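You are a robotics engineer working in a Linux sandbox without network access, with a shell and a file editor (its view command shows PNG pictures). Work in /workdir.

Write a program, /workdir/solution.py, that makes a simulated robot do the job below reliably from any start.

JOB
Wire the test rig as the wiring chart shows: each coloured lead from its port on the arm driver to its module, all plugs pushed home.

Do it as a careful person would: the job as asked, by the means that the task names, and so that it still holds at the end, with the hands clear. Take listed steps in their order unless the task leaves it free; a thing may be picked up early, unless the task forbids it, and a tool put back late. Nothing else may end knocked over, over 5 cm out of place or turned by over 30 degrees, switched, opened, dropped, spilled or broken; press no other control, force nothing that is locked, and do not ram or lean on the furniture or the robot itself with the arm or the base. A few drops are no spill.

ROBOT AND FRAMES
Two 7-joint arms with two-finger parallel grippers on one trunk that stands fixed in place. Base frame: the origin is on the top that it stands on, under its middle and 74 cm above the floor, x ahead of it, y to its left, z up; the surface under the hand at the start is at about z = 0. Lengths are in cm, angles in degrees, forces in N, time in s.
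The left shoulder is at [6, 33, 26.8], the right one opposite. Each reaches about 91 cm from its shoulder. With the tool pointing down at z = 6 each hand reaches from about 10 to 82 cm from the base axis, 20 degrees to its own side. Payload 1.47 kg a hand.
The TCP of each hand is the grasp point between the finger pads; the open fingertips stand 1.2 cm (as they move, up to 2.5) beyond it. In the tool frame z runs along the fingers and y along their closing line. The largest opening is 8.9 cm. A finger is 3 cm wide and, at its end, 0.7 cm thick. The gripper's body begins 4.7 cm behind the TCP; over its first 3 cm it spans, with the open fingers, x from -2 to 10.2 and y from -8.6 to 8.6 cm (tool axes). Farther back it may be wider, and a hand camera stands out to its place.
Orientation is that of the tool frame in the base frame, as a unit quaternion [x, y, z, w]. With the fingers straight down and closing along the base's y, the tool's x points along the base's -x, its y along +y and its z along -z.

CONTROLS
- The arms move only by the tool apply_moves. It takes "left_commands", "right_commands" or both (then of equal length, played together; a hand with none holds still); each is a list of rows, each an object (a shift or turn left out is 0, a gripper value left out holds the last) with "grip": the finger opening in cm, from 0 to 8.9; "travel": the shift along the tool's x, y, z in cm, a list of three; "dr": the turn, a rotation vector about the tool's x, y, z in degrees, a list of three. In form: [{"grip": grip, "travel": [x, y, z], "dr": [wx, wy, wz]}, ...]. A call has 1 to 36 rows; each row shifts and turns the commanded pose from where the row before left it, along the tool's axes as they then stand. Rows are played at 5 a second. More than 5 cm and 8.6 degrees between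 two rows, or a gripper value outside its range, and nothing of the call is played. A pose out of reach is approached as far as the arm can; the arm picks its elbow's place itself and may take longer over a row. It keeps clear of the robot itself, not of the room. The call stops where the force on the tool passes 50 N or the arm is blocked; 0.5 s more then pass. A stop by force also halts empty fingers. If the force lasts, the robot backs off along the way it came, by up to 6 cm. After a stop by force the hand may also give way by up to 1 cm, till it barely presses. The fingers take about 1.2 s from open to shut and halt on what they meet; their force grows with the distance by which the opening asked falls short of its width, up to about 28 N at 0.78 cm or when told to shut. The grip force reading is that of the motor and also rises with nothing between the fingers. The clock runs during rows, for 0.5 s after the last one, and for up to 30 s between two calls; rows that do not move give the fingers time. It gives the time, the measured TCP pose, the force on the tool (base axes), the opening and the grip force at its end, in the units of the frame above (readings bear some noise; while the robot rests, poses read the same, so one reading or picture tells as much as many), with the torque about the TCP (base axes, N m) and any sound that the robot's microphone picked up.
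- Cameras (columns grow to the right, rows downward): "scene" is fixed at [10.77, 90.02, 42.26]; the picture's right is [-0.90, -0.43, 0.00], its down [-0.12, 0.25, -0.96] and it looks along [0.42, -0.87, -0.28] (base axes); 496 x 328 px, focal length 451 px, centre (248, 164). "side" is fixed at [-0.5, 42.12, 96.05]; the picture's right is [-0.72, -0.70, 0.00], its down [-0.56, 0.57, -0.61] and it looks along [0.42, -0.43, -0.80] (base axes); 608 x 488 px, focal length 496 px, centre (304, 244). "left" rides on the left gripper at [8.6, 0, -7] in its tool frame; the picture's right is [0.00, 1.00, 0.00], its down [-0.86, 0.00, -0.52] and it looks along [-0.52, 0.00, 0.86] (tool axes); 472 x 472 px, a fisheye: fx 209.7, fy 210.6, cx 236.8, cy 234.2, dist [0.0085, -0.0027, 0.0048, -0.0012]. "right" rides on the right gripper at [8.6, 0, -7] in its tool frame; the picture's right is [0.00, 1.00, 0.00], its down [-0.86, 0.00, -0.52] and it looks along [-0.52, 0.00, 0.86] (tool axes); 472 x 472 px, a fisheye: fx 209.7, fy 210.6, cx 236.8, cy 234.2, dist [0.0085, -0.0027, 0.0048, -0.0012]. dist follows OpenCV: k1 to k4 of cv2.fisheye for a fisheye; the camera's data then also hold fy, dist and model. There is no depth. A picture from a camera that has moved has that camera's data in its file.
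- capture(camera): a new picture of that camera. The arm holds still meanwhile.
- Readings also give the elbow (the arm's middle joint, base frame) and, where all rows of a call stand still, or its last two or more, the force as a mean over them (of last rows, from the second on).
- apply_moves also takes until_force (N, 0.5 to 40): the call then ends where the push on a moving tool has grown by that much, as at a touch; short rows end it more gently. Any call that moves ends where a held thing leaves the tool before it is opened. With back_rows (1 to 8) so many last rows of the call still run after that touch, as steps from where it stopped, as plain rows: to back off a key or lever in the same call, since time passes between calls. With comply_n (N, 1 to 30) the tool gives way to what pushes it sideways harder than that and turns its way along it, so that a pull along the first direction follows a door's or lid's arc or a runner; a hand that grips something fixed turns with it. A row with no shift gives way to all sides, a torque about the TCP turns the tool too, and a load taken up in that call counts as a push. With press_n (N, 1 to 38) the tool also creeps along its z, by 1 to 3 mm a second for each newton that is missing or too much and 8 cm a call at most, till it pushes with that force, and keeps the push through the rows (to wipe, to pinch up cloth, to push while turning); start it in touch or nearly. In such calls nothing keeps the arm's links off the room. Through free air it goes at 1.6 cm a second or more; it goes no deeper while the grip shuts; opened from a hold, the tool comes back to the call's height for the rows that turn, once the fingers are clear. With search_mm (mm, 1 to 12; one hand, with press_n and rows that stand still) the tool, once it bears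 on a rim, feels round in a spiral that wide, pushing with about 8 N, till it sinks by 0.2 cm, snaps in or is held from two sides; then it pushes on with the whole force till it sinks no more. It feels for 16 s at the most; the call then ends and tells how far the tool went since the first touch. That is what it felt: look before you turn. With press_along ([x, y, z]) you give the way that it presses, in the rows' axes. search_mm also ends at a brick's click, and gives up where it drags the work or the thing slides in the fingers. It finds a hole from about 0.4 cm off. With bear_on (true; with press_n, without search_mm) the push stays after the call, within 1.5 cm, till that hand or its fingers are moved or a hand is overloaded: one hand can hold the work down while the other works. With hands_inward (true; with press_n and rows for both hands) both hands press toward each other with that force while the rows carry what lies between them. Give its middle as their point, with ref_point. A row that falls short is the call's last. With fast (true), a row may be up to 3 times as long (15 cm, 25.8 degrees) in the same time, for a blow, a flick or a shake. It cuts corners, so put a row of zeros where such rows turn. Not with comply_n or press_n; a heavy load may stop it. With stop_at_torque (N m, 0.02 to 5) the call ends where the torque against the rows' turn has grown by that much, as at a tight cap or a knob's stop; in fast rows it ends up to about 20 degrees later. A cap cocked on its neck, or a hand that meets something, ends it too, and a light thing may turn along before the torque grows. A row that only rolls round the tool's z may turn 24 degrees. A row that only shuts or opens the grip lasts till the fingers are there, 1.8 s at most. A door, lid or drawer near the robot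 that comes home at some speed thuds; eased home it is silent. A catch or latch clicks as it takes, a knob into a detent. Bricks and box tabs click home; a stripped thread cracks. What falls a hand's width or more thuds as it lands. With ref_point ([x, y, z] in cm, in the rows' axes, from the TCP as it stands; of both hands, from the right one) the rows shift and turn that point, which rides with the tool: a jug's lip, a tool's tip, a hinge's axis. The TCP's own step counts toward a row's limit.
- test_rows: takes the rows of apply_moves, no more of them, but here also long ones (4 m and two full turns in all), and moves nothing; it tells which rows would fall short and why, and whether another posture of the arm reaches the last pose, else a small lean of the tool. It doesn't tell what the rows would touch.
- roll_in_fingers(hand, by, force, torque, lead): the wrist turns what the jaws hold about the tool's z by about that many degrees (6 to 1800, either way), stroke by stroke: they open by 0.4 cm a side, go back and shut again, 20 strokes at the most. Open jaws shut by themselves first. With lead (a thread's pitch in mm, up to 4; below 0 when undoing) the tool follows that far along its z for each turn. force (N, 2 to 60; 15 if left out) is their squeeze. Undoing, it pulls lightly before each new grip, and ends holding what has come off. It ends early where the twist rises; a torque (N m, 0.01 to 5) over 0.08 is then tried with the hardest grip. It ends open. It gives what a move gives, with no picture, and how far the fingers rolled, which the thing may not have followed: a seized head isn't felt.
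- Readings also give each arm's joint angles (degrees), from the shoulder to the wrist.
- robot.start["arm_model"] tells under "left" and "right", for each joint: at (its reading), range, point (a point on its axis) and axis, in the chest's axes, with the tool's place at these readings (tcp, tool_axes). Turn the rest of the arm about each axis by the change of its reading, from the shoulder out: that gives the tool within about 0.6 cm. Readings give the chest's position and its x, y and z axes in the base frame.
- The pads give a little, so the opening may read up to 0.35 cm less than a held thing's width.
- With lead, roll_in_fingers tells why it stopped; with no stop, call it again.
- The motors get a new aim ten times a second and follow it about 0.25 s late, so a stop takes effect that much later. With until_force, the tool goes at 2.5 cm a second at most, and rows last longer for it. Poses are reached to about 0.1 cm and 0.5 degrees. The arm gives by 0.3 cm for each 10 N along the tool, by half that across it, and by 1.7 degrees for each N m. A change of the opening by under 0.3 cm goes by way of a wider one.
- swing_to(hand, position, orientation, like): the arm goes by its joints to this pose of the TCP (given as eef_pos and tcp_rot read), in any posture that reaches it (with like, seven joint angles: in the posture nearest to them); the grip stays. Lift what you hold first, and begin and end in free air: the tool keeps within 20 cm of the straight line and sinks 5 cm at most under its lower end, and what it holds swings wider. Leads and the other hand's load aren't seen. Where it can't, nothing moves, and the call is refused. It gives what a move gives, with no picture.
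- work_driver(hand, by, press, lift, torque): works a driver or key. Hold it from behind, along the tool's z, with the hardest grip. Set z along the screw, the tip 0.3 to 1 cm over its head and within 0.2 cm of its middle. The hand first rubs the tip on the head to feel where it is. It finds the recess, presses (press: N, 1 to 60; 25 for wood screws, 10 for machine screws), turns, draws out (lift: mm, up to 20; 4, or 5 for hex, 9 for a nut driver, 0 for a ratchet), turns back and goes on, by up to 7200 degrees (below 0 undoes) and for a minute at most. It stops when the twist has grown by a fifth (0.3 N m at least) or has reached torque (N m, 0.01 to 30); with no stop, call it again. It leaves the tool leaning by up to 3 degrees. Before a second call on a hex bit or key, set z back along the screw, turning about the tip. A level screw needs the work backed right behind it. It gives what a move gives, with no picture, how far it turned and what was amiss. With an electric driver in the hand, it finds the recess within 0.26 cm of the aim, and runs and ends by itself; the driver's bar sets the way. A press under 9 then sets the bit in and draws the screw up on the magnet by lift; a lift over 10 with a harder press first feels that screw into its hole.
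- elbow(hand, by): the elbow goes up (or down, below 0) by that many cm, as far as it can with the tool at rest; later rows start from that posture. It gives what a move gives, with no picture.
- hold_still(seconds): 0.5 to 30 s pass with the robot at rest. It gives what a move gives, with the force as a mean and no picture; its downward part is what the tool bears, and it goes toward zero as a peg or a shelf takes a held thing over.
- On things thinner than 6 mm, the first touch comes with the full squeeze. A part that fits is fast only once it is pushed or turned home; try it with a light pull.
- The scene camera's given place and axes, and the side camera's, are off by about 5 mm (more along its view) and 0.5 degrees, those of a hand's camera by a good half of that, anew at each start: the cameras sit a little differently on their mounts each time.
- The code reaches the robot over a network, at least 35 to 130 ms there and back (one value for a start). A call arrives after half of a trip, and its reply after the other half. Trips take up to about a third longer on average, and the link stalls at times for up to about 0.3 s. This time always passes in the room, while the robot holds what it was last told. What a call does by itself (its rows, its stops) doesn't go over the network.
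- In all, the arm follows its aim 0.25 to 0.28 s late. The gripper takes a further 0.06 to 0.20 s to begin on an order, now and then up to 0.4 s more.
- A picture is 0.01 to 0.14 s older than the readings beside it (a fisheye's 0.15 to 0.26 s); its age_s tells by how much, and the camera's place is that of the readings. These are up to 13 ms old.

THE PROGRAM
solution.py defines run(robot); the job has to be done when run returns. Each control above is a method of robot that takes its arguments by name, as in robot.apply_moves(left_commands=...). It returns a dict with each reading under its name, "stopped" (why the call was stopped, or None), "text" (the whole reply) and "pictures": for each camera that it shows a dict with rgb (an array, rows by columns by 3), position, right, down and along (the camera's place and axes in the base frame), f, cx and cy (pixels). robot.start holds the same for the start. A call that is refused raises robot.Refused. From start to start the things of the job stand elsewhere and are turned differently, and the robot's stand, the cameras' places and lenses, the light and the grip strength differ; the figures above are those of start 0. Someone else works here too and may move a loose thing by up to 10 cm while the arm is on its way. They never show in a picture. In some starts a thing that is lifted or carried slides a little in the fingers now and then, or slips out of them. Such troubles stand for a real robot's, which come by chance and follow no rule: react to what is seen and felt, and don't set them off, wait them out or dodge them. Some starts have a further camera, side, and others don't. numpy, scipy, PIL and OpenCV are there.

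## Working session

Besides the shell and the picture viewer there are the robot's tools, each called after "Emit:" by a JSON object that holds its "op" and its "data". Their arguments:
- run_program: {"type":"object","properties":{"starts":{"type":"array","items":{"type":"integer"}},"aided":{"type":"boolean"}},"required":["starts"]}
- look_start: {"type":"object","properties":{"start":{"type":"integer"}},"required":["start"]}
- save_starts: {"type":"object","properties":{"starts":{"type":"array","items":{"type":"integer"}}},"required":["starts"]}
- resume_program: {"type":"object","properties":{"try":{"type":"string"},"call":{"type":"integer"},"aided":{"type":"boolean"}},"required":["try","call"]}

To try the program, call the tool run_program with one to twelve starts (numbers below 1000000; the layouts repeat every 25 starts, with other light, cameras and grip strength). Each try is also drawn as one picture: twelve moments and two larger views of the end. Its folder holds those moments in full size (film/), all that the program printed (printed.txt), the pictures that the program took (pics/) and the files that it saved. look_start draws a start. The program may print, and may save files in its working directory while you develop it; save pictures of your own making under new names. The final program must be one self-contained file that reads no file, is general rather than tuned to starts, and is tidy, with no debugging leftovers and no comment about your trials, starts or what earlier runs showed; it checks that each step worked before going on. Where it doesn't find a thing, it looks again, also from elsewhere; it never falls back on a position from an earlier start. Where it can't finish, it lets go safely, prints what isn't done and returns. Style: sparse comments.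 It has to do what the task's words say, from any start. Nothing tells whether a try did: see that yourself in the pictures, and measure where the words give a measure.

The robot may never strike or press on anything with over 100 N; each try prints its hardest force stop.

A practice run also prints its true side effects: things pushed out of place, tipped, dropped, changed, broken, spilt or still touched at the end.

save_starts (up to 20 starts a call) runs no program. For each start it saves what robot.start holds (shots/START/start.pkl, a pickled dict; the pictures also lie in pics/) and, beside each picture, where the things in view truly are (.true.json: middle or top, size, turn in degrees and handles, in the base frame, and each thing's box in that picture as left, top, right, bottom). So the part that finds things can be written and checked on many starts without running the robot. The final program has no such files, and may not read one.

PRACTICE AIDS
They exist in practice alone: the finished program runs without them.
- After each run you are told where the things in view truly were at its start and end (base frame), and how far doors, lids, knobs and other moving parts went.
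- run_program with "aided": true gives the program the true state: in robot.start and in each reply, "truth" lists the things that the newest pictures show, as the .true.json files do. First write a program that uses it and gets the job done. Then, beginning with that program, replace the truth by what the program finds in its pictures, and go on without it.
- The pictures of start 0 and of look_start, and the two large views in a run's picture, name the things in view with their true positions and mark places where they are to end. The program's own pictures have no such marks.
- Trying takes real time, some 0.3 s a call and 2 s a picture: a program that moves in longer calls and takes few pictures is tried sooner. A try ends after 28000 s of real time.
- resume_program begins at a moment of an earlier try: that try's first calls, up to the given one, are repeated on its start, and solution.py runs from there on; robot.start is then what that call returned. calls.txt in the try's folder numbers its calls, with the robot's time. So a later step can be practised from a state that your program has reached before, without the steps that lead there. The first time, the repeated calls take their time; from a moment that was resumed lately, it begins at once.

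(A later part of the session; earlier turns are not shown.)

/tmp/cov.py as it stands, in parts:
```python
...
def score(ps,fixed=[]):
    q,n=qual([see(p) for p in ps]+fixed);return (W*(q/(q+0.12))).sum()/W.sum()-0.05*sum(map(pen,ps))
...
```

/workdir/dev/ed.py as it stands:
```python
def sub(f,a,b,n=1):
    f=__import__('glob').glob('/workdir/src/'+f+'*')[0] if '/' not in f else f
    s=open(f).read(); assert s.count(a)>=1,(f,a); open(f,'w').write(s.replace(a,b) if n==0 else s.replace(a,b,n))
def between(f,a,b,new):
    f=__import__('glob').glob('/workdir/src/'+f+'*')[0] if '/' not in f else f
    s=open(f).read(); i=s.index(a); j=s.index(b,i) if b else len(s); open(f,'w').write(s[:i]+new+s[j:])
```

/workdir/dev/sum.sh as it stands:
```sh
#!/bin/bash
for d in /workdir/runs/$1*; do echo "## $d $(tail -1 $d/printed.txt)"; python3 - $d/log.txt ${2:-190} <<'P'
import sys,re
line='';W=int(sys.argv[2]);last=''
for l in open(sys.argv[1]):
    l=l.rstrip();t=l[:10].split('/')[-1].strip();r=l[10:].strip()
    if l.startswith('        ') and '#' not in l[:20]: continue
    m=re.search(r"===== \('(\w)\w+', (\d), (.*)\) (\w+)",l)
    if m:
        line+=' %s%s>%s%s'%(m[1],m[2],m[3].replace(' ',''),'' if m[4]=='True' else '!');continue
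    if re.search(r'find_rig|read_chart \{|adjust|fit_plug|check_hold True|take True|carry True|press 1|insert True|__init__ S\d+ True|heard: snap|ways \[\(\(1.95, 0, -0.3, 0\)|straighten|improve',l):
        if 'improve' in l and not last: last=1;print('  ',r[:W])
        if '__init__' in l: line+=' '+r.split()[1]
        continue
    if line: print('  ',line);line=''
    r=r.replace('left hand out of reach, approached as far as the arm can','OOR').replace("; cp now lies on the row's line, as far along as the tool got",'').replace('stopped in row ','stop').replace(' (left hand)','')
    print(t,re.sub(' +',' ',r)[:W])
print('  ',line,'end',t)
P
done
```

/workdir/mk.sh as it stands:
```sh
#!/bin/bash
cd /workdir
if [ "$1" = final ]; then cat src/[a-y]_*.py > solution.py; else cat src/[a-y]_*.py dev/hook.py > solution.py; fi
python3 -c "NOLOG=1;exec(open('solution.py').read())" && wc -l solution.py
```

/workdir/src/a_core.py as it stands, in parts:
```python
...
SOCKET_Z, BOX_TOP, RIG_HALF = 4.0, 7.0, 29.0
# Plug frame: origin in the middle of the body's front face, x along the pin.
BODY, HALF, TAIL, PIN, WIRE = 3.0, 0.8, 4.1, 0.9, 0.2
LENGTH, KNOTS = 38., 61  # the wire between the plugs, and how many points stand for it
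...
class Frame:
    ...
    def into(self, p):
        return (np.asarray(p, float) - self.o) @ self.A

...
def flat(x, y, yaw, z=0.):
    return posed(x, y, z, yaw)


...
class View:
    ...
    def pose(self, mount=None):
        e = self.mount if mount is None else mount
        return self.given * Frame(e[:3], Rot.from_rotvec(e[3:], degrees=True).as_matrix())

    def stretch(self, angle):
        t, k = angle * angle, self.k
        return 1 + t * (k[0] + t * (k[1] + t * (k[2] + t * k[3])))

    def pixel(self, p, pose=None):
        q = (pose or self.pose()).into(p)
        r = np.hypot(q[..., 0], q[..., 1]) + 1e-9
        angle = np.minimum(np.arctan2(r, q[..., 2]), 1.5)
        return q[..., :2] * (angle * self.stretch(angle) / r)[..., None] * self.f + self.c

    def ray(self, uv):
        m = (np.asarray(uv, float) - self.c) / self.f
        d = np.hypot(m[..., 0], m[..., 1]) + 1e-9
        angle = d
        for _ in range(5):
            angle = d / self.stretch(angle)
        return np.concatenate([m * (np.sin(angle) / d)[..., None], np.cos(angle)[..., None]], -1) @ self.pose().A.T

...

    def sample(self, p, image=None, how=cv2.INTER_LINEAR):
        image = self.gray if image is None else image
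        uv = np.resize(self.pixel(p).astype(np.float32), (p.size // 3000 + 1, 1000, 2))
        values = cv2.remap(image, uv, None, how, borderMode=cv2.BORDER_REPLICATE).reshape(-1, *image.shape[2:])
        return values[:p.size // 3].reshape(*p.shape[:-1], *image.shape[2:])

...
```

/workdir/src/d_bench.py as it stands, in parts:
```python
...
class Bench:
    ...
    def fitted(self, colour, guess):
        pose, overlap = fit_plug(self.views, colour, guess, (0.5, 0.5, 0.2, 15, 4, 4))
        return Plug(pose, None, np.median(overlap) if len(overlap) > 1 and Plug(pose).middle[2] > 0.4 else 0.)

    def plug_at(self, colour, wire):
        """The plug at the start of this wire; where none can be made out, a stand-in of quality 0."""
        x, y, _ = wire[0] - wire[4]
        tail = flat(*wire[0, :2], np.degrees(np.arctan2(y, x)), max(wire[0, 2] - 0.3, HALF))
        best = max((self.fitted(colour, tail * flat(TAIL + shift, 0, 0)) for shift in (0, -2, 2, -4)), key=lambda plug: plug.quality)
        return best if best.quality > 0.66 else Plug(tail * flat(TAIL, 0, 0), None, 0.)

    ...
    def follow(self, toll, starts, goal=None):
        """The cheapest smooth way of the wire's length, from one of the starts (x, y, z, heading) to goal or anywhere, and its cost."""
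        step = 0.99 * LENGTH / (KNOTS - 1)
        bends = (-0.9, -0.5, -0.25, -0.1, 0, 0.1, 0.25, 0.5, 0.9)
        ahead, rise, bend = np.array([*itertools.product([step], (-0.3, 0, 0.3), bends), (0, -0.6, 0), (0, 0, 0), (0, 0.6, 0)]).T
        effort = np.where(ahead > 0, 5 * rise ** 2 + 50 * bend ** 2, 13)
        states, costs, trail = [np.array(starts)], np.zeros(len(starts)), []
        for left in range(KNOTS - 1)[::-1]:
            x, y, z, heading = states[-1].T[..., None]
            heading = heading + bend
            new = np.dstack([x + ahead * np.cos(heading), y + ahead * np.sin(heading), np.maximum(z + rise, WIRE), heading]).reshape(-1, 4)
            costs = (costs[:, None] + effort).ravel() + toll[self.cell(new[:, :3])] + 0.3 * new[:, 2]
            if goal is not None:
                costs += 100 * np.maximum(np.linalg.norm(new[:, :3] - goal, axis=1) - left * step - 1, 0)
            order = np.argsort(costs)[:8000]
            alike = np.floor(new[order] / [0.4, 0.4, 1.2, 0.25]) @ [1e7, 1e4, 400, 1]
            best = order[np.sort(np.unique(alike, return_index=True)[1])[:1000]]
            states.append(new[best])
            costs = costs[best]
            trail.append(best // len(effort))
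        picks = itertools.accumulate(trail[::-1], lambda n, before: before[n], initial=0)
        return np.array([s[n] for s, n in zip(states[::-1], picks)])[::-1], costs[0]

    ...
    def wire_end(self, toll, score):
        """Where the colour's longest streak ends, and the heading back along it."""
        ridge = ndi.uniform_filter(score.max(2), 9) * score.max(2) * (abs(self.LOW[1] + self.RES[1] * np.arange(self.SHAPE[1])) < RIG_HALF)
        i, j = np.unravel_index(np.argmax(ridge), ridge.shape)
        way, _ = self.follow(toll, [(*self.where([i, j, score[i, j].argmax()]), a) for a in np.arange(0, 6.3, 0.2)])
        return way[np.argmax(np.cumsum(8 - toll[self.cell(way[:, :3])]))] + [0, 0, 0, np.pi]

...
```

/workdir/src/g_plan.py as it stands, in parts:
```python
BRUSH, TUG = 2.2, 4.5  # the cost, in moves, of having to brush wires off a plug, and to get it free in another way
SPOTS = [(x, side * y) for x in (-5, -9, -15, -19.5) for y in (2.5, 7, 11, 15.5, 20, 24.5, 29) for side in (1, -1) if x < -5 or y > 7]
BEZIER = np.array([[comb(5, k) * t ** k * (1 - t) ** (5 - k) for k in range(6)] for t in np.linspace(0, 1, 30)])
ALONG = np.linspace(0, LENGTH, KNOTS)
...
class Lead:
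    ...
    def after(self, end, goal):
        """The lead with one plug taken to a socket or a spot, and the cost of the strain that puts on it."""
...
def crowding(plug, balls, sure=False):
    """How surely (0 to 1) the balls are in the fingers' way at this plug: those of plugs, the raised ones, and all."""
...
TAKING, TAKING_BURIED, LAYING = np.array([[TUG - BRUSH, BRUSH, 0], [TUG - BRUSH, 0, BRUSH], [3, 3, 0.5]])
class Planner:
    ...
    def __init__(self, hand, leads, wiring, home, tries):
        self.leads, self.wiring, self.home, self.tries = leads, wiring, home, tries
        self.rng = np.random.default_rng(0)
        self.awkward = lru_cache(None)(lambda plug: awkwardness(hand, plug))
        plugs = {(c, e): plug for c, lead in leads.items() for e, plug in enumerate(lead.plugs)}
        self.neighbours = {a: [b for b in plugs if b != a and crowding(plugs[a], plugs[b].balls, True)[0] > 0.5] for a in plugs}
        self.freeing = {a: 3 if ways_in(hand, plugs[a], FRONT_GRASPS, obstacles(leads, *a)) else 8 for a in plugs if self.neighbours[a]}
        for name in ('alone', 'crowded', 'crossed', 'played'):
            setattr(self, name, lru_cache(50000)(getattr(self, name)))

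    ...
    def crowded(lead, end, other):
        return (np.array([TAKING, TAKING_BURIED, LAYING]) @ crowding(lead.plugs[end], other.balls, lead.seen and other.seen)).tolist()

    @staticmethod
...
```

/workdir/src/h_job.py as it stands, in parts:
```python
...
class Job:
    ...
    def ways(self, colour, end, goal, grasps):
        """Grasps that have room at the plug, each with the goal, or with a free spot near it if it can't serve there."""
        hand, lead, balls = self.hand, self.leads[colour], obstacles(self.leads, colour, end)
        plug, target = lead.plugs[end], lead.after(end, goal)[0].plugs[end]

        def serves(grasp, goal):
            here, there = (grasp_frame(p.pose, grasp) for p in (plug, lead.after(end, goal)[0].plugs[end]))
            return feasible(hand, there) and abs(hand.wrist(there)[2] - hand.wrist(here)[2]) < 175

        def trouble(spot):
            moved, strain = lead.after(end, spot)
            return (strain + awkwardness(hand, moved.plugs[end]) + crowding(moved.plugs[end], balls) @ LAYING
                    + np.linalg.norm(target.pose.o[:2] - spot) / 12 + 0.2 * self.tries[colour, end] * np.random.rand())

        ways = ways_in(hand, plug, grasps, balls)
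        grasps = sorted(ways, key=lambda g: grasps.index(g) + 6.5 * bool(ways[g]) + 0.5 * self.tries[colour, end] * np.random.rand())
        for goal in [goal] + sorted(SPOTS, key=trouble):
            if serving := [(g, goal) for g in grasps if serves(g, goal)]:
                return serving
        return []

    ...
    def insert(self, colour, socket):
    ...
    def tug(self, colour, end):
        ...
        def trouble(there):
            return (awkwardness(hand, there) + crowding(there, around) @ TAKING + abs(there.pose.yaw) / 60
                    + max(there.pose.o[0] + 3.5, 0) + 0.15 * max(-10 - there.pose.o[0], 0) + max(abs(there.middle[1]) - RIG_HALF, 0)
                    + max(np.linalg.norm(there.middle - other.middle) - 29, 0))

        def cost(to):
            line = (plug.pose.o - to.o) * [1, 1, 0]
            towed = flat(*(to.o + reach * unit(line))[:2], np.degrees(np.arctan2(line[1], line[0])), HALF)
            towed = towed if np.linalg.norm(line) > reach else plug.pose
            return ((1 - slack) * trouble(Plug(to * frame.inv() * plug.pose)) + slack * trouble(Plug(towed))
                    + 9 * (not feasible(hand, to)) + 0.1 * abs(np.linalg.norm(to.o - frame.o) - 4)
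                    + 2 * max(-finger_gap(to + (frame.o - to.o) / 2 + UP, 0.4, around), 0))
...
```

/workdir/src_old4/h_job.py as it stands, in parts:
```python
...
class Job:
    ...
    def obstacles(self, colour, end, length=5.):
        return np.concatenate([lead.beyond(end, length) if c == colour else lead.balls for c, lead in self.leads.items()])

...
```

```bash
cd /workdir; grep -n "ray\b\|ray(" src/* | head; python3 - <<'E'
import sys; sys.path.insert(0,'dev')
from ed import *
sub('a',"BODY, HALF, TAIL, PIN, WIRE = 3.0, 0.8, 4.1, 0.9, 0.2","BODY, HALF, TAIL, WIRE = 3.0, 0.8, 4.1, 0.2")
between('a',"    def ray(self, uv):","    def sample(","")
between('a',"    def stretch(self, angle):","    def sample(",'''    def pixel(self, p, pose=None):
        q = (pose or self.pose()).into(p)
        r = np.hypot(q[..., 0], q[..., 1]) + 1e-9
        angle = np.minimum(np.arctan2(r, q[..., 2]), 1.5)
        t, k = angle * angle, self.k
        stretch = 1 + t * (k[0] + t * (k[1] + t * (k[2] + t * k[3])))
        return q[..., :2] * (angle * stretch / r)[..., None] * self.f + self.c

''')
sub('d',"        best = max((self.fitted(colour, tail * flat(TAIL + shift, 0, 0)) for shift in (0, -2, 2, -4)), key=lambda plug: plug.quality)\n",
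"        fits = [self.fitted(colour, tail * flat(TAIL + shift, 0, 0)) for shift in (0, -2, 2, -4)]\n        best = max(fits, key=lambda plug: plug.quality)\n")
sub('d','"""The cheapest smooth way of the wire\'s length, from one of the starts (x, y, z, heading) to goal or anywhere, and its cost."""',
'"""The cheapest smooth way of the wire\'s length from one of the starts (x, y, z, heading), and its cost."""')
sub('d',"            new = np.dstack([x + ahead * np.cos(heading), y + ahead * np.sin(heading), np.maximum(z + rise, WIRE), heading]).reshape(-1, 4)\n",
"            x, y, z = x + ahead * np.cos(heading), y + ahead * np.sin(heading), np.maximum(z + rise, WIRE)\n            new = np.dstack([x, y, z, heading]).reshape(-1, 4)\n")
sub('d',"        ridge = ndi.uniform_filter(score.max(2), 9) * score.max(2) * (abs(self.LOW[1] + self.RES[1] * np.arange(self.SHAPE[1])) < RIG_HALF)\n",
"        before_rig = abs(self.LOW[1] + self.RES[1] * np.arange(self.SHAPE[1])) < RIG_HALF\n        ridge = ndi.uniform_filter(score.max(2), 9) * score.max(2) * before_rig\n")
sub('g',"for y in (2.5, 7, 11, 15.5, 20, 24.5, 29) for side in (1, -1) if x < -5 or y > 7]","for y in (2.5, 7, 11, 15.5, 20, 24.5, 29) for side in (1, -1)\n         if x < -5 or y > 7]")
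sub('g',"obstacles(leads, *a)) else 8 for a in plugs if self.neighbours[a]}","obstacles(leads, *a)) else 8\n                        for a in plugs if self.neighbours[a]}")
sub('g',"        return (np.array([TAKING, TAKING_BURIED, LAYING]) @ crowding(lead.plugs[end], other.balls, lead.seen and other.seen)).tolist()\n",
"        shares = crowding(lead.plugs[end], other.balls, lead.seen and other.seen)\n        return (np.array([TAKING, TAKING_BURIED, LAYING]) @ shares).tolist()\n")
sub('h',"        grasps = sorted(ways, key=lambda g: grasps.index(g) + 6.5 * bool(ways[g]) + 0.5 * self.tries[colour, end] * np.random.rand())\n",
"        grasps = sorted(ways, key=lambda g: grasps.index(g) + 6.5 * bool(ways[g]) + 0.5 * tries * np.random.rand())\n")
sub('h',"+ 0.2 * self.tries[colour, end] * np.random.rand())","+ 0.2 * tries * np.random.rand())")
sub('h',"        plug, target = lead.plugs[end], lead.after(end, goal)[0].plugs[end]\n","        plug, target, tries = lead.plugs[end], lead.after(end, goal)[0].plugs[end], self.tries[colour, end]\n")
sub('h',""" + 0.15 * max(-10 - there.pose.o[0], 0) + max(abs(there.middle[1]) - RIG_HALF, 0)
                    + max(np.linalg""",""" + 0.15 * max(-10 - there.pose.o[0], 0)
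                    + max(abs(there.middle[1]) - RIG_HALF, 0) + max(np.linalg""")
E
grep -n "stretch" src/* dev/*.py | head; ./mk.sh; sed -n '/^def run/,$p' src/h_job.py
```

```text
src/a_core.py:15:SOCKETS = np.array([24.5, 15.5, 6.9, 2.3, -2.3, -6.9, -15.5, -24.5])
src/a_core.py:23:UP = np.array([0., 0., 1.])
src/a_core.py:34:    return np.array([[cy * cp, cy * sp * sr - sy * cr, cy * sp * cr + sy * sr],
src/a_core.py:41:        self.o, self.A = np.array(origin, float), np.array(axes, float)
src/a_core.py:44:        return np.asarray(p, float) @ self.A.T + self.o
src/a_core.py:47:        return (np.asarray(p, float) - self.o) @ self.A
src/a_core.py:93:        self.rgb = np.ascontiguousarray(picture['rgb'], np.uint8)
src/a_core.py:94:        self.gray = cv2.cvtColor(self.rgb, cv2.COLOR_RGB2GRAY).astype(np.float32)
src/a_core.py:95:        self.given = ground.inv() * Frame(picture['position'], np.array([picture[k] for k in ('right', 'down', 'along')]).T)
src/a_core.py:96:        self.f = np.array([picture['f'], picture.get('fy', picture['f'])])
src/a_core.py:110:        stretch = 1 + t * (k[0] + t * (k[1] + t * (k[2] + t * k[3])))
src/a_core.py:111:        return q[..., :2] * (angle * stretch / r)[..., None] * self.f + self.c
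1503 solution.py
def run(robot):
    job = None
    try:
        hand, views = set_up(robot)
        job = Job(hand, read_wiring(hand, views))
        job.work()
    except (Stuck, robot.Refused) as error:
        print('Stopped:', error)
    if job is None:
        print('Not done: no lead is plugged in.')
        return
    print(f'Not done: {", ".join(job.undone())}.' if job.undone() else 'All leads are plugged in as the chart shows.')
    with suppress(robot.Refused):
        job.put_down()
        job.hand.travel(mirrored(job.hand, -12, 8, 26), grip=WIDE)
```

Emit:
{"op": "run_program", "data": {"starts": [600,601,602,604,605,607,610,611,613,614,615,616]}}

```text
start 600: the program ran to its end; ended at 724 s after 339 calls; force stops 0; side effects: none; picture: runs/035_start600/film.png
truly, at the start (base frame, cm): yellow lead middle [27.9, 1.3, 0.3]; yellow plug middle [39.4, 6.4, 0.8], turned -91.0 degrees; yellow plug middle [39.3, -0.8, 0.8], turned -91.0 degrees; red lead middle [24.7, -13.3, 0.3]; red plug middle [36.8, -14.1, 0.8], turned -111.0 degrees; red plug middle [34.3, -20.8, 0.8], turned -111.0 degrees; green lead middle [26.2, 21.9, 0.3]; green plug middle [36.6, 28.3, 0.8], turned -76.0 degrees; green plug middle [38.4, 21.3, 0.8], turned -76.0 degrees; blue lead middle [20.3, 9.7, 0.3]; blue plug middle [31.9, 13.6, 0.8], turned -88.0 degrees; blue plug middle [32.1, 6.4, 0.8], turned -88.0 degrees; folded red t-shirt middle [24.0, 53.8, 3.1], turned -89.0 degrees; folded red t-shirt middle [24.3, 54.2, 1.0], turned -91.0 degrees; rubber pad middle [30.0, -30.8, 1.4], turned -90.0 degrees
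truly, at the end (base frame, cm): yellow lead middle [30.8, 2.1, 2.0]; yellow plug middle [40.9, 13.9, 4.1], turned -90.0 degrees; yellow plug middle [40.9, -8.5, 4.0], turned -91.0 degrees; red lead middle [32.8, 20.1, 2.5]; red plug middle [40.9, 9.3, 4.0], turned -91.0 degrees; red plug middle [40.9, 31.5, 4.0], turned -89.0 degrees; green lead middle [30.7, -6.3, 2.1]; green plug middle [40.9, 4.7, 4.0], turned -90.0 degrees; green plug middle [41.0, -17.5, 4.1], turned -90.0 degrees; blue lead middle [30.6, 11.6, 2.7]; blue plug middle [41.0, 22.5, 4.0], turned -90.0 degrees; blue plug middle [40.9, 0.1, 4.1], turned -91.0 degrees; relay middle [30.0, -44.0, 2.4], turned -90.0 degrees; vacuum pump middle [30.0, -37.8, 3.8], turned -90.0 degrees; clamp plate middle [38.0, -37.0, 2.3], turned -90.0 degrees; large parts board middle [29.5, -37.0, 1.0], turned -90.0 degrees
All leads are plugged in as the chart shows.

start 601: the program ran to its end; ended at 601 s after 291 calls; force stops 0; side effects: none; picture: runs/035_start601/film.png
truly, at the start (base frame, cm): yellow lead middle [23.1, -2.1, 0.3]; yellow plug middle [33.2, 4.9, 0.8], turned -73.0 degrees; yellow plug middle [35.3, -2.1, 0.8], turned -73.0 degrees; red lead middle [20.7, -9.9, 0.5]; red plug middle [32.2, -12.8, 0.8], turned -127.0 degrees; red plug middle [28.9, -19.3, 0.8], turned -121.0 degrees; green lead middle [27.2, 26.3, 0.3]; green plug middle [39.2, 28.5, 0.8], turned -97.0 degrees; green plug middle [38.3, 21.3, 0.8], turned -97.0 degrees; blue lead middle [22.9, 12.0, 0.3]; blue plug middle [34.4, 16.1, 0.8], turned -87.0 degrees; blue plug middle [34.8, 8.9, 0.8], turned -87.0 degrees; folded red t-shirt middle [24.0, 53.8, 3.1], turned -89.0 degrees; folded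 red t-shirt middle [24.3, 54.2, 1.0], turned -91.0 degrees; rubber pad middle [30.0, -30.8, 1.4], turned -90.0 degrees; thumb nut middle [21.7, -30.8, 1.5], turned -90.0 degrees
truly, at the end (base frame, cm): yellow lead middle [30.8, 2.6, 1.9]; yellow plug middle [41.0, 13.9, 4.0], turned -89.0 degrees; yellow plug middle [41.0, -8.5, 4.0], turned -91.0 degrees; red lead middle [31.5, 20.2, 3.6]; red plug middle [41.0, 9.3, 4.0], turned -90.0 degrees; red plug middle [40.9, 31.5, 4.1], turned -90.0 degrees; green lead middle [31.5, -6.0, 3.4]; green plug middle [40.9, -17.5, 4.1], turned -90.0 degrees; green plug middle [40.9, 4.7, 4.0], turned -90.0 degrees; blue lead middle [30.7, 11.0, 1.9]; blue plug middle [41.0, 22.4, 4.0], turned -89.0 degrees; blue plug middle [40.9, 0.1, 4.1], turned -90.0 degrees; relay middle [30.0, -44.0, 2.4], turned -90.0 degrees; vacuum pump middle [30.0, -37.8, 3.8], turned -90.0 degrees; clamp plate middle [38.0, -37.0, 2.3], turned -90.0 degrees; leaflet middle [55.9, -62.0, 15.4], turned -90.0 degrees
All leads are plugged in as the chart shows.

start 602: the program ran to its end; ended at 613 s after 288 calls; force stops 0; side effects: none; picture: runs/035_start602/film.png
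truly, at the start (base frame, cm): yellow lead middle [27.5, -4.1, 0.3]; yellow plug middle [38.1, 1.9, 0.8], turned -78.0 degrees; yellow plug middle [39.6, -5.1, 0.8], turned -78.0 degrees; red lead middle [21.7, -21.3, 0.3]; red plug middle [30.4, -13.0, 0.8], turned -61.0 degrees; red plug middle [33.8, -19.3, 0.8], turned -61.0 degrees; green lead middle [16.4, 20.9, 0.3]; green plug middle [25.7, 28.8, 0.8], turned -67.0 degrees; green plug middle [28.5, 22.2, 0.8], turned -67.0 degrees; blue lead middle [27.8, 16.1, 0.3]; blue plug middle [39.1, 20.7, 0.8], turned -85.0 degrees; blue plug middle [39.8, 13.6, 0.8], turned -85.0 degrees; folded red t-shirt middle [24.0, 53.8, 3.1], turned -89.0 degrees; folded red t-shirt middle [24.3, 54.2, 1.0], turned -91.0 degrees
truly, at the end (base frame, cm): yellow lead middle [30.8, 2.8, 2.0]; yellow plug middle [40.9, 13.9, 4.1], turned -90.0 degrees; yellow plug middle [41.0, -8.5, 4.0], turned -90.0 degrees; red lead middle [31.5, 20.1, 3.8]; red plug middle [40.9, 9.3, 4.1], turned -90.0 degrees; red plug middle [40.9, 31.5, 4.1], turned -90.0 degrees; green lead middle [31.6, -6.2, 3.5]; green plug middle [40.9, -17.5, 4.1], turned -90.0 degrees; green plug middle [40.9, 4.7, 4.0], turned -90.0 degrees; blue lead middle [30.7, 11.4, 1.9]; blue plug middle [40.9, 22.5, 4.0], turned -90.0 degrees; blue plug middle [40.9, 0.1, 4.1], turned -91.0 degrees; relay middle [30.0, -44.0, 2.4], turned -90.0 degrees; vacuum pump middle [30.0, -37.8, 3.8], turned -90.0 degrees; clamp plate middle [38.0, -37.0, 2.3], turned -90.0 degrees; leaflet middle [55.9, -62.0, 15.4], turned -90.0 degrees
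All leads are plugged in as the chart shows.

start 604: the program ran to its end; ended at 686 s after 324 calls; force stops 0; side effects: none; picture: runs/035_start604/film.png
truly, at the start (base frame, cm): yellow lead middle [28.7, -1.9, 0.3]; yellow plug middle [38.6, 5.4, 0.8], turned -71.0 degrees; yellow plug middle [40.8, -1.5, 0.8], turned -71.0 degrees; red lead middle [22.0, -6.6, 0.4]; red plug middle [34.0, -8.8, 0.8], turned -116.0 degrees; red plug middle [30.7, -15.3, 0.8], turned -119.0 degrees; green lead middle [23.6, 32.9, 0.3]; green plug middle [35.8, 32.8, 0.8], turned -108.0 degrees; green plug middle [33.6, 25.9, 0.8], turned -108.0 degrees; blue lead middle [29.3, 20.5, 0.3]; blue plug middle [41.4, 19.1, 0.8], turned -113.0 degrees; blue plug middle [38.6, 12.5, 0.8], turned -113.0 degrees; folded red t-shirt middle [29.0, 53.8, 3.1], turned -89.0 degrees; rubber pad middle [35.0, -30.8, 1.4], turned -90.0 degrees; folded red t-shirt middle [29.3, 54.2, 1.0], turned -91.0 degrees; thumb nut middle [26.7, -30.8, 1.5], turned -90.0 degrees
truly, at the end (base frame, cm): yellow lead middle [35.8, 2.8, 1.9]; yellow plug middle [45.9, 13.9, 4.1], turned -90.0 degrees; yellow plug middle [45.9, -8.5, 4.0], turned -91.0 degrees; red lead middle [35.7, 20.3, 2.1]; red plug middle [45.9, 31.5, 4.1], turned -90.0 degrees; red plug middle [46.0, 9.3, 4.0], turned -90.0 degrees; green lead middle [36.6, -6.2, 3.5]; green plug middle [45.9, -17.5, 4.1], turned -90.0 degrees; green plug middle [45.9, 4.7, 4.0], turned -90.0 degrees; blue lead middle [35.7, 11.3, 2.0]; blue plug middle [45.9, 22.5, 4.0], turned -90.0 degrees; blue plug middle [45.9, 0.1, 4.1], turned -91.0 degrees; relay middle [35.0, -44.0, 2.4], turned -90.0 degrees; vacuum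 pump middle [35.0, -37.8, 3.8], turned -90.0 degrees; clamp plate middle [43.0, -37.0, 2.3], turned -90.0 degrees; thumb nut middle [26.7, -43.2, 1.5], turned -90.0 degrees
All leads are plugged in as the chart shows.

start 605: the program ran to its end; ended at 725 s after 329 calls; force stops 0; side effects: none; picture: runs/035_start605/film.png
truly, at the start (base frame, cm): yellow lead middle [23.9, -0.9, 0.3]; yellow plug middle [36.0, 0.3, 0.8], turned -102.0 degrees; yellow plug middle [34.6, -6.7, 0.8], turned -102.0 degrees; red lead middle [27.1, -17.2, 0.3]; red plug middle [39.0, -14.4, 0.8], turned -94.0 degrees; red plug middle [38.5, -21.6, 0.8], turned -94.0 degrees; green lead middle [19.2, 17.1, 0.3]; green plug middle [30.8, 20.9, 0.8], turned -89.0 degrees; green plug middle [30.9, 13.7, 0.8], turned -89.0 degrees; blue lead middle [26.3, 11.5, 0.4]; blue plug middle [38.0, 13.2, 0.8], turned -97.0 degrees; blue plug middle [37.1, 6.1, 0.8], turned -97.0 degrees; folded red t-shirt middle [24.0, 53.8, 3.1], turned -89.0 degrees; rubber pad middle [30.0, -30.8, 1.4], turned -90.0 degrees; folded red t-shirt middle [24.3, 54.2, 1.0], turned -91.0 degrees; thumb nut middle [21.7, -30.8, 1.5], turned -90.0 degrees
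truly, at the end (base frame, cm): yellow lead middle [30.8, 2.8, 2.0]; yellow plug middle [40.9, 13.9, 4.0], turned -90.0 degrees; yellow plug middle [40.9, -8.5, 4.1], turned -90.0 degrees; red lead middle [31.7, 20.2, 3.3]; red plug middle [41.0, 9.3, 4.0], turned -90.0 degrees; red plug middle [41.0, 31.5, 4.1], turned -90.0 degrees; green lead middle [30.7, -6.3, 2.1]; green plug middle [41.0, 4.7, 4.0], turned -90.0 degrees; green plug middle [40.9, -17.5, 4.1], turned -90.0 degrees; blue lead middle [31.2, 13.3, 1.6]; blue plug middle [41.0, 22.5, 4.0], turned -90.0 degrees; blue plug middle [40.9, 0.1, 3.9], turned -91.0 degrees; relay middle [30.0, -44.0, 2.4], turned -90.0 degrees; vacuum pump middle [30.0, -37.8, 3.8], turned -90.0 degrees; clamp plate middle [38.0, -37.0, 2.3], turned -90.0 degrees; large parts board middle [29.5, -37.0, 1.0], turned -90.0 degrees
All leads are plugged in as the chart shows.

start 607: the program ran to its end; ended at 659 s after 303 calls; force stops 0; side effects: none; picture: runs/035_start607/film.png
truly, at the start (base frame, cm): yellow lead middle [31.1, 9.6, 0.3]; yellow plug middle [43.0, 6.8, 0.8], turned -121.0 degrees; yellow plug middle [39.4, 0.6, 0.8], turned -121.0 degrees; red lead middle [33.5, -15.6, 0.3]; red plug middle [44.6, -10.6, 0.8], turned -83.0 degrees; red plug middle [45.5, -17.7, 0.8], turned -83.0 degrees; green lead middle [27.6, 41.9, 0.3]; green plug middle [39.3, 38.6, 0.8], turned -123.0 degrees; green plug middle [35.4, 32.6, 0.8], turned -123.0 degrees; blue lead middle [33.0, 21.8, 0.3]; blue plug middle [45.2, 20.7, 0.8], turned -112.0 degrees; blue plug middle [42.6, 14.0, 0.8], turned -112.0 degrees; rubber pad middle [35.0, -25.8, 1.4], turned -90.0 degrees; clamp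 plate middle [43.0, -32.0, 2.3], turned -90.0 degrees; thumb nut middle [26.7, -25.8, 1.5], turned -90.0 degrees; vacuum pump middle [35.0, -32.8, 3.8], turned -90.0 degrees
truly, at the end (base frame, cm): yellow lead middle [35.8, 7.8, 1.9]; yellow plug middle [45.9, 18.9, 4.1], turned -89.0 degrees; yellow plug middle [46.0, -3.5, 4.0], turned -90.0 degrees; red lead middle [35.7, 25.3, 2.1]; red plug middle [45.9, 36.5, 4.1], turned -90.0 degrees; red plug middle [46.0, 14.3, 4.0], turned -90.0 degrees; green lead middle [36.6, -1.2, 3.5]; green plug middle [45.9, -12.5, 4.1], turned -90.0 degrees; green plug middle [45.9, 9.7, 4.1], turned -90.0 degrees; blue lead middle [35.7, 16.4, 1.9]; blue plug middle [45.9, 27.5, 4.1], turned -90.0 degrees; blue plug middle [46.0, 5.1, 4.0], turned -90.0 degrees; relay middle [35.0, -39.0, 2.4], turned -90.0 degrees; vacuum pump middle [35.0, -32.8, 3.8], turned -90.0 degrees; thumb nut middle [26.7, -38.2, 1.5], turned -90.0 degrees; pump chassis middle [31.0, -57.0, 4.1], turned -90.0 degrees
All leads are plugged in as the chart shows.

start 610: the program ran to its end; ended at 653 s after 329 calls; force stops 0; side effects: none; picture: runs/035_start610/film.png
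truly, at the start (base frame, cm): yellow lead middle [21.3, -7.5, 0.4]; yellow plug middle [30.0, 1.1, 0.8], turned -64.0 degrees; yellow plug middle [33.2, -5.4, 0.8], turned -64.0 degrees; red lead middle [13.0, -13.4, 0.3]; red plug middle [23.8, -7.5, 0.8], turned -79.0 degrees; red plug middle [25.2, -14.6, 0.8], turned -79.0 degrees; green lead middle [25.3, 30.4, 0.3]; green plug middle [37.5, 30.9, 0.8], turned -105.0 degrees; green plug middle [35.6, 24.0, 0.8], turned -105.0 degrees; blue lead middle [27.3, 17.0, 0.3]; blue plug middle [39.4, 18.9, 0.8], turned -98.0 degrees; blue plug middle [38.4, 11.8, 0.8], turned -98.0 degrees; folded red t-shirt middle [24.0, 53.8, 3.1], turned -89.0 degrees; folded red t-shirt middle [24.3, 54.2, 1.0], turned -91.0 degrees; rubber pad middle [30.0, -30.8, 1.4], turned -90.0 degrees
truly, at the end (base frame, cm): yellow lead middle [30.7, 3.2, 1.9]; yellow plug middle [40.9, 13.8, 4.0], turned -88.0 degrees; yellow plug middle [40.9, -8.4, 4.0], turned -93.0 degrees; red lead middle [31.5, 20.3, 3.6]; red plug middle [40.9, 9.3, 4.0], turned -91.0 degrees; red plug middle [40.9, 31.5, 4.0], turned -90.0 degrees; green lead middle [31.7, -6.2, 3.4]; green plug middle [41.0, -17.5, 4.0], turned -90.0 degrees; green plug middle [40.9, 4.7, 4.0], turned -90.0 degrees; blue lead middle [30.7, 11.4, 1.8]; blue plug middle [40.9, 22.4, 4.0], turned -88.0 degrees; blue plug middle [41.0, 0.2, 4.0], turned -91.0 degrees; relay middle [30.0, -44.0, 2.4], turned -90.0 degrees; vacuum pump middle [30.0, -37.8, 3.8], turned -90.0 degrees; clamp plate middle [38.0, -37.0, 2.3], turned -90.0 degrees; large parts board middle [29.5, -37.0, 1.0], turned -90.0 degrees
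All leads are plugged in as the chart shows.

start 611: the program ran to its end; ended at 682 s after 314 calls; force stops 0; side effects: none; picture: runs/035_start611/film.png
truly, at the start (base frame, cm): yellow lead middle [27.6, 0.7, 0.3]; yellow plug middle [38.4, 6.2, 0.8], turned -80.0 degrees; yellow plug middle [39.7, -0.9, 0.8], turned -80.0 degrees; red lead middle [27.3, -13.7, 0.3]; red plug middle [38.3, -8.4, 0.8], turned -81.0 degrees; red plug middle [39.3, -15.5, 0.8], turned -81.0 degrees; green lead middle [27.5, 24.3, 0.3]; green plug middle [38.9, 28.9, 0.8], turned -85.0 degrees; green plug middle [39.5, 21.7, 0.8], turned -85.0 degrees; blue lead middle [22.3, 15.7, 0.3]; blue plug middle [34.3, 18.0, 0.8], turned -96.0 degrees; blue plug middle [33.5, 10.9, 0.8], turned -96.0 degrees; rubber pad middle [30.0, -30.8, 1.4], turned -90.0 degrees; folded red t-shirt middle [24.0, 53.8, 3.1], turned -89.0 degrees; folded red t-shirt middle [24.3, 54.2, 1.0], turned -91.0 degrees; thumb nut middle [21.7, -30.8, 1.5], turned -90.0 degrees
truly, at the end (base frame, cm): yellow lead middle [30.8, 3.4, 2.0]; yellow plug middle [40.9, 13.9, 4.1], turned -90.0 degrees; yellow plug middle [40.9, -8.4, 4.0], turned -91.0 degrees; red lead middle [30.7, 20.3, 2.3]; red plug middle [40.9, 31.5, 4.1], turned -90.0 degrees; red plug middle [40.9, 9.3, 4.1], turned -90.0 degrees; green lead middle [32.0, -6.4, 3.2]; green plug middle [41.0, -17.5, 4.1], turned -90.0 degrees; green plug middle [40.9, 4.7, 4.0], turned -90.0 degrees; blue lead middle [30.7, 11.4, 2.2]; blue plug middle [40.9, 22.5, 4.1], turned -90.0 degrees; blue plug middle [40.9, 0.1, 4.1], turned -90.0 degrees; relay middle [30.0, -44.0, 2.4], turned -90.0 degrees; vacuum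 pump middle [30.0, -37.8, 3.8], turned -90.0 degrees; clamp plate middle [38.0, -37.0, 2.3], turned -90.0 degrees; large parts board middle [29.5, -37.0, 1.0], turned -90.0 degrees
All leads are plugged in as the chart shows.

start 613: the program ran to its end; ended at 651 s after 300 calls; force stops 0; side effects: none; picture: runs/035_start613/film.png
truly, at the start (base frame, cm): yellow lead middle [20.1, -3.1, 0.3]; yellow plug middle [29.6, 4.2, 0.8], turned -66.0 degrees; yellow plug middle [32.5, -2.4, 0.8], turned -66.0 degrees; red lead middle [16.9, -16.9, 0.3]; red plug middle [24.0, -6.9, 0.8], turned -53.0 degrees; red plug middle [28.4, -12.7, 0.8], turned -53.0 degrees; green lead middle [10.0, 15.2, 0.4]; green plug middle [20.0, 21.7, 0.8], turned -78.0 degrees; green plug middle [22.5, 14.8, 0.8], turned -74.0 degrees; blue lead middle [19.0, 15.3, 0.3]; blue plug middle [31.1, 17.0, 0.8], turned -98.0 degrees; blue plug middle [30.1, 9.9, 0.8], turned -99.0 degrees; rubber pad middle [25.0, -30.8, 1.4], turned -90.0 degrees
truly, at the end (base frame, cm): yellow lead middle [26.8, 1.1, 2.8]; yellow plug middle [36.0, 13.9, 4.0], turned -90.0 degrees; yellow plug middle [35.9, -8.5, 4.0], turned -91.0 degrees; red lead middle [26.8, 20.5, 3.4]; red plug middle [35.9, 9.3, 4.0], turned -91.0 degrees; red plug middle [36.0, 31.5, 4.0], turned -90.0 degrees; green lead middle [25.8, -5.5, 2.0]; green plug middle [35.9, 4.7, 4.1], turned -90.0 degrees; green plug middle [36.0, -17.5, 4.0], turned -90.0 degrees; blue lead middle [25.8, 10.6, 1.9]; blue plug middle [35.9, 22.5, 4.0], turned -90.0 degrees; blue plug middle [35.9, 0.1, 4.0], turned -91.0 degrees; leaflet middle [50.9, -62.0, 15.4], turned -90.0 degrees; clamp plate middle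 [33.0, -37.0, 2.3], turned -90.0 degrees; relay middle [25.0, -44.0, 2.4], turned -90.0 degrees; vacuum pump middle [25.0, -37.8, 3.8], turned -90.0 degrees
All leads are plugged in as the chart shows.

start 614: the program ran to its end; ended at 670 s after 305 calls; force stops 0; side effects: none; picture: runs/035_start614/film.png
truly, at the start (base frame, cm): yellow lead middle [23.5, 8.4, 0.3]; yellow plug middle [35.7, 9.3, 0.8], turned -103.0 degrees; yellow plug middle [34.1, 2.3, 0.8], turned -103.0 degrees; red lead middle [20.3, -7.3, 0.3]; red plug middle [32.5, -5.8, 0.8], turned -100.0 degrees; red plug middle [31.2, -12.9, 0.8], turned -100.0 degrees; green lead middle [23.9, 29.3, 0.3]; green plug middle [32.9, 37.5, 0.8], turned -65.0 degrees; green plug middle [36.0, 31.0, 0.8], turned -65.0 degrees; blue lead middle [19.5, 19.7, 0.3]; blue plug middle [31.6, 21.0, 0.8], turned -101.0 degrees; blue plug middle [30.3, 13.9, 0.8], turned -101.0 degrees; folded red t-shirt middle [24.0, 58.8, 3.1], turned -89.0 degrees; folded red t-shirt middle [24.3, 59.2, 1.0], turned -91.0 degrees; rubber pad middle [30.0, -25.8, 1.4], turned -90.0 degrees; clamp plate middle [38.0, -32.0, 2.3], turned -90.0 degrees
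truly, at the end (base frame, cm): yellow lead middle [30.8, 7.9, 1.9]; yellow plug middle [40.9, 18.9, 4.1], turned -90.0 degrees; yellow plug middle [40.9, -3.5, 4.1], turned -90.0 degrees; red lead middle [30.7, 25.3, 2.2]; red plug middle [40.9, 36.5, 4.1], turned -90.0 degrees; red plug middle [40.9, 14.3, 4.1], turned -90.0 degrees; green lead middle [31.6, -1.2, 3.6]; green plug middle [40.9, -12.5, 4.1], turned -91.0 degrees; green plug middle [40.9, 9.7, 4.1], turned -90.0 degrees; blue lead middle [30.7, 16.2, 2.1]; blue plug middle [40.9, 27.5, 4.0], turned -89.0 degrees; blue plug middle [40.9, 5.1, 4.0], turned -91.0 degrees; relay middle [30.0, -39.0, 2.4], turned -90.0 degrees; leaflet middle [55.9, -57.0, 15.4], turned -90.0 degrees; vacuum pump middle [30.0, -32.8, 3.8], turned -90.0 degrees; clamp plate middle [38.0, -32.0, 2.3], turned -90.0 degrees
All leads are plugged in as the chart shows.

start 615: the program ran to its end; ended at 566 s after 277 calls; force stops 0; side effects: none; picture: runs/035_start615/film.png
truly, at the start (base frame, cm): yellow lead middle [26.9, 3.4, 0.4]; yellow plug middle [37.0, 10.3, 0.8], turned -71.0 degrees; yellow plug middle [39.2, 3.1, 0.8], turned -75.0 degrees; red lead middle [28.4, -16.7, 0.3]; red plug middle [37.6, -9.0, 0.8], turned -64.0 degrees; red plug middle [40.7, -15.5, 0.8], turned -64.0 degrees; green lead middle [26.6, 31.0, 0.3]; green plug middle [36.3, 38.5, 0.8], turned -70.0 degrees; green plug middle [38.8, 31.7, 0.8], turned -70.0 degrees; blue lead middle [33.5, 14.1, 0.3]; blue plug middle [41.6, 23.4, 0.8], turned -57.0 degrees; blue plug middle [45.2, 17.2, 0.8], turned -57.0 degrees; folded red t-shirt middle [29.0, 58.8, 3.1], turned -89.0 degrees; folded red t-shirt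 middle [29.3, 59.2, 1.0], turned -91.0 degrees; rubber pad middle [35.0, -25.8, 1.4], turned -90.0 degrees; clamp plate middle [43.0, -32.0, 2.3], turned -90.0 degrees
truly, at the end (base frame, cm): yellow lead middle [35.8, 7.7, 1.9]; yellow plug middle [45.9, 18.9, 4.1], turned -90.0 degrees; yellow plug middle [45.9, -3.5, 4.0], turned -90.0 degrees; red lead middle [36.5, 25.1, 3.7]; red plug middle [45.9, 14.3, 4.1], turned -90.0 degrees; red plug middle [45.9, 36.5, 4.1], turned -90.0 degrees; green lead middle [37.3, -0.6, 3.8]; green plug middle [45.9, -12.4, 4.0], turned -92.0 degrees; green plug middle [45.9, 9.7, 4.0], turned -90.0 degrees; blue lead middle [35.7, 16.1, 1.9]; blue plug middle [45.9, 27.5, 4.0], turned -89.0 degrees; blue plug middle [45.9, 5.1, 4.0], turned -91.0 degrees; relay middle [35.0, -39.0, 2.4], turned -90.0 degrees; vacuum pump middle [35.0, -32.8, 3.8], turned -90.0 degrees; thumb nut middle [26.7, -38.2, 1.5], turned -90.0 degrees; pump chassis middle [31.0, -57.0, 4.1], turned -90.0 degrees
All leads are plugged in as the chart shows.

start 616: the program ran to its end; ended at 619 s after 295 calls; force stops 0; side effects: none; picture: runs/035_start616/film.png
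truly, at the start (base frame, cm): yellow lead middle [29.2, -3.9, 0.3]; yellow plug middle [40.3, 1.4, 0.8], turned -78.0 degrees; yellow plug middle [41.1, -5.5, 0.8], turned -85.0 degrees; red lead middle [28.2, -14.3, 0.3]; red plug middle [40.3, -14.6, 0.8], turned -108.0 degrees; red plug middle [38.2, -21.5, 0.8], turned -111.0 degrees; green lead middle [31.1, 33.1, 0.3]; green plug middle [43.0, 35.7, 0.8], turned -95.0 degrees; green plug middle [42.5, 28.6, 0.8], turned -95.0 degrees; blue lead middle [23.5, 8.0, 0.3]; blue plug middle [34.6, 13.1, 0.8], turned -82.0 degrees; blue plug middle [35.6, 6.0, 0.8], turned -82.0 degrees; folded red t-shirt middle [29.0, 53.8, 3.1], turned -89.0 degrees; rubber pad middle [35.0, -30.8, 1.4], turned -90.0 degrees; folded red t-shirt middle [29.3, 54.2, 1.0], turned -91.0 degrees; thumb nut middle [26.7, -30.8, 1.5], turned -90.0 degrees
truly, at the end (base frame, cm): yellow lead middle [35.8, 2.7, 2.0]; yellow plug middle [45.9, 13.9, 4.0], turned -89.0 degrees; yellow plug middle [45.9, -8.5, 4.0], turned -91.0 degrees; red lead middle [35.7, 20.3, 2.2]; red plug middle [45.9, 31.5, 4.1], turned -90.0 degrees; red plug middle [45.9, 9.3, 4.1], turned -90.0 degrees; green lead middle [36.6, -6.2, 3.6]; green plug middle [45.9, -17.5, 4.1], turned -90.0 degrees; green plug middle [45.9, 4.7, 4.1], turned -90.0 degrees; blue lead middle [35.7, 11.4, 2.0]; blue plug middle [45.9, 22.5, 4.1], turned -90.0 degrees; blue plug middle [46.0, 0.1, 4.0], turned -90.0 degrees; relay middle [35.0, -44.0, 2.4], turned -90.0 degrees; vacuum pump middle [35.0, -37.8, 3.8], turned -90.0 degrees; clamp plate middle [43.0, -37.0, 2.3], turned -90.0 degrees; thumb nut middle [26.7, -43.2, 1.5], turned -90.0 degrees
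All leads are plugged in as the chart shows.
```

```bash
cd /workdir; dev/sum.sh 035 170 | grep -v -E "stop[0-9]+: FORCE\"\]|improve|^[0-9.]+ ways \[\(\(2" | cut -c1-200 | head -90; grep -h "heard" runs/03[45]*/log.txt | grep -o "heard: [a-z ,]*" | sort | uniq -c
```

```text
## /workdir/runs/035_start600 All leads are plugged in as the chart shows.
    S0 y1>6 S1 b0>(-9,29) S2
    b1>(-19.5,2.5) S3 y0>2 S4 g1>(-5,-11) S5 g0>4 S6 r1>3 S7 r0>0 S8 g1>7 S9 b0>1 S10 b1>5 S11 end bl
## /workdir/runs/035_start601 All leads are plugged in as the chart shows.
    S0
    r0>(-19.5,-20) S1 y0>2 S2 y1>6 S3 g1>4 S4 b0>5 S5 g0>7 S6 b1>1 S7 r0>3 S8 r1>0 S9 end bl
## /workdir/runs/035_start602 All leads are plugged in as the chart shows.
    S0 b0>1 S1 y1>6 S2 y0>(-15,-7) S3 b1>5 S4 y0>2 S5 g1>4 S6 r0>3 S7 r1>0 S8 g0>7 S9 end bl
## /workdir/runs/035_start604 All leads are plugged in as the chart shows.
    S0 r0>(-19.5,7) S1 y1>6 S2 b0>5 S3 b1>1 S4 y0>2 S5 r1>3 S6
432.7 take False hand (-18.57 5.11 9.56 y58 p-0.2) [ 59 -19 -17 160 -9 38 -74] w=2.41
    r0>(-19.5,15.5)! S7 g1>4 S8 g0>7 S9
577.6 ways [((0.5, 0, -0.3, 0), (-5, 24.5))]
    r0>0! S10 r0>0 S11 end bl
## /workdir/runs/035_start605 All leads are plugged in as the chart shows.
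    S0 b1>5 S1 b0>(-15,2.5) S2 g1>(-19.5,11) S3
245.3 ways [((-2.3, 0, -0.5, 0), (-19.5, -20)), ((-2.3, -15, -0.3, 0), (-19.5, -20))]
269.6 grip -> 0.57 at (-10.16 8.03 2.76 y33 p0.1)
    g0>(-19.5,-20) S4 b0>1 S5 y1>2 S6 y0>6 S7 g1>4 S8 r0>3 S9
    r1>0 S10 g0>7 S11 end bl
## /workdir/runs/035_start607 All leads are plugged in as the chart shows.
    S0 y0>6 S1
    r1>(-19.5,7) S2
    b1>1 S3 y1>2 S4 b0>5 S5
    r0>3 S6 r1>(-19.5,20) S7 g0>4 S8 g1>7 S9 r1>0 S10 end bl
## /workdir/runs/035_start610 All leads are plugged in as the chart shows.
    S0 b1>1 S1 y1>6 S2 b0>5 S3 y0>2 S4
301.1 take False hand (-16.87 -7.09 9.96 y24 p0.0) [ 33 -4 26 145 3 39 -100] w=2.41
    r1>(-19.5,11)! S5
315.2 ways [((0.5, 0, -0.3, 0), (-19.5, 11)), ((-0.6, 0, -0.3, 0), (-19.5, 11))]
341.2 carry False hand (-16.60 -0.96 10.63 y34 p0.1) [ 17 -18 38 154 16 42 -105] w=1.60 plug (-16.01 -0.56 8.47 y34 p0.1)
    r1>(-19.5,11)! S6 g1>4 S7
    g0>7 S8
524.2 # left ['LOAD work/push_home/press'] (-2.36 -15.46 6.08 y-5 p-1.2) [ 30. 28. 22. 111. -14. 45. -124.] [-19.3, 6.6, 7.2] 1.62
524.2 press 0 hand (-2.36 -15.46 6.08 y-5 p-1.2) [ 30 28 22 111 -14 45 -124] w=1.62 plug (0.02 -15.62 3.93 y-5 p-1.1)
527.1 push_home True hand (-2.28 -15.34 12.10 y-4 p0.2) [ 28 21 25 111 -11 50 -126] w=2.42
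    r1>3 S9 r0>0 S10 end bl
## /workdir/runs/035_start611 All leads are plugged in as the chart shows.
    S0
    r1>(-19.5,7) S1
    r0>(-19.5,-20) S2 y0>2 S3 y1>6 S4 g1>4 S5
    g0>7 S6 b1>1 S7 b0>5 S8 r0>3 S9 r1>0 S10 end bl
## /workdir/runs/035_start613 All leads are plugged in as the chart shows.
    S0 y1>6 S1
123.6 ways [((1.95, 25, 0.03, 1), (-19.5, -11)), ((1.95, 0, -0.3, 1), (-19.5, -11))]
141.8 # left ["OOR: row 15 (row 15: the arm would meet the robot's body; short by 1.2 cm and"] (-9.16 17.73 16.03 y123 p-26.9) [ -8. -70. 12. 180. 40. 62. -76.] [0.1, -0.1, 1.0
142.7 # left ["OOR: row 1 (row 1: the arm would meet the robot's body; short by 1.3 cm and 7"] (-9.14 17.73 16.07 y123 p-27.0) [ -8. -70. 12. 180. 40. 62. -76.] [0.6, 0.9, 0.4]
143.5 # left ["OOR: row 1 (row 1: the arm would meet the robot's body; short by 1.5 cm and 7"] (-9.14 17.73 16.06 y123 p-27.1) [ -8. -70. 12. 180. 40. 62. -76.] [0.4, 0.6, -0.5
144.3 # left ["OOR: row 1 (row 1: the arm would meet the robot's body; short by 1.5 cm and 7"] (-9.14 17.73 16.07 y123 p-27.1) [ -8. -70. 12. 180. 40. 62. -76.] [0.6, -0.4, -1.
144.3 move SHORT want (-18.67 6.70 8.05 y-164 p-25.0) got (-9.14 17.73 16.07 y123 p-27.1) [ -8. -70. 12. 180. 40. 62. -76.]
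144.3 take False hand (-9.14 17.73 16.07 y123 p-27.1) [ -8 -70 12 180 40 62 -76] w=3.16
    g0>(-19.5,-11)! S2
161.2 ways [((1.95, 25, 0.03, 1), (-19.5, -11)), ((1.95, 0, -0.3, 1), (-19.5, -11))]
    g0>(-19.5,-11) S3 b1>1 S4 y0>2 S5 b0>5 S6 r1>3 S7 r0>0 S8 g0>7 S9 g1>4 S10 end bl
## /workdir/runs/035_start614 All leads are plugged in as the chart shows.
    S0 b0>5 S1
    r1>(-19.5,11) S2 r0>(-19.5,-15.5) S3 b1>1 S4 y0>2 S5 y1>6 S6 g1>4 S7 g0>7 S8 r0>3 S9 r1>0 S10 end bl
## /workdir/runs/035_start615 All leads are plugged in as the chart shows.
    S0 y1>6 S1 b0>1 S2 b1>5 S3 y0>2 S4 g1>4 S5 g0>7 S6
    r0>3 S7 r1>0 S8 end bl
## /workdir/runs/035_start616 All leads are plugged in as the chart shows.
    S0 b1>1 S1 y0>2 S2 y1>6 S3 b0>5 S4 r0>(-19.5,11) S5 r1>3 S6 g0>4 S7
    g1>7 S8 r0>0 S9 end bl
    192 heard: snap
```

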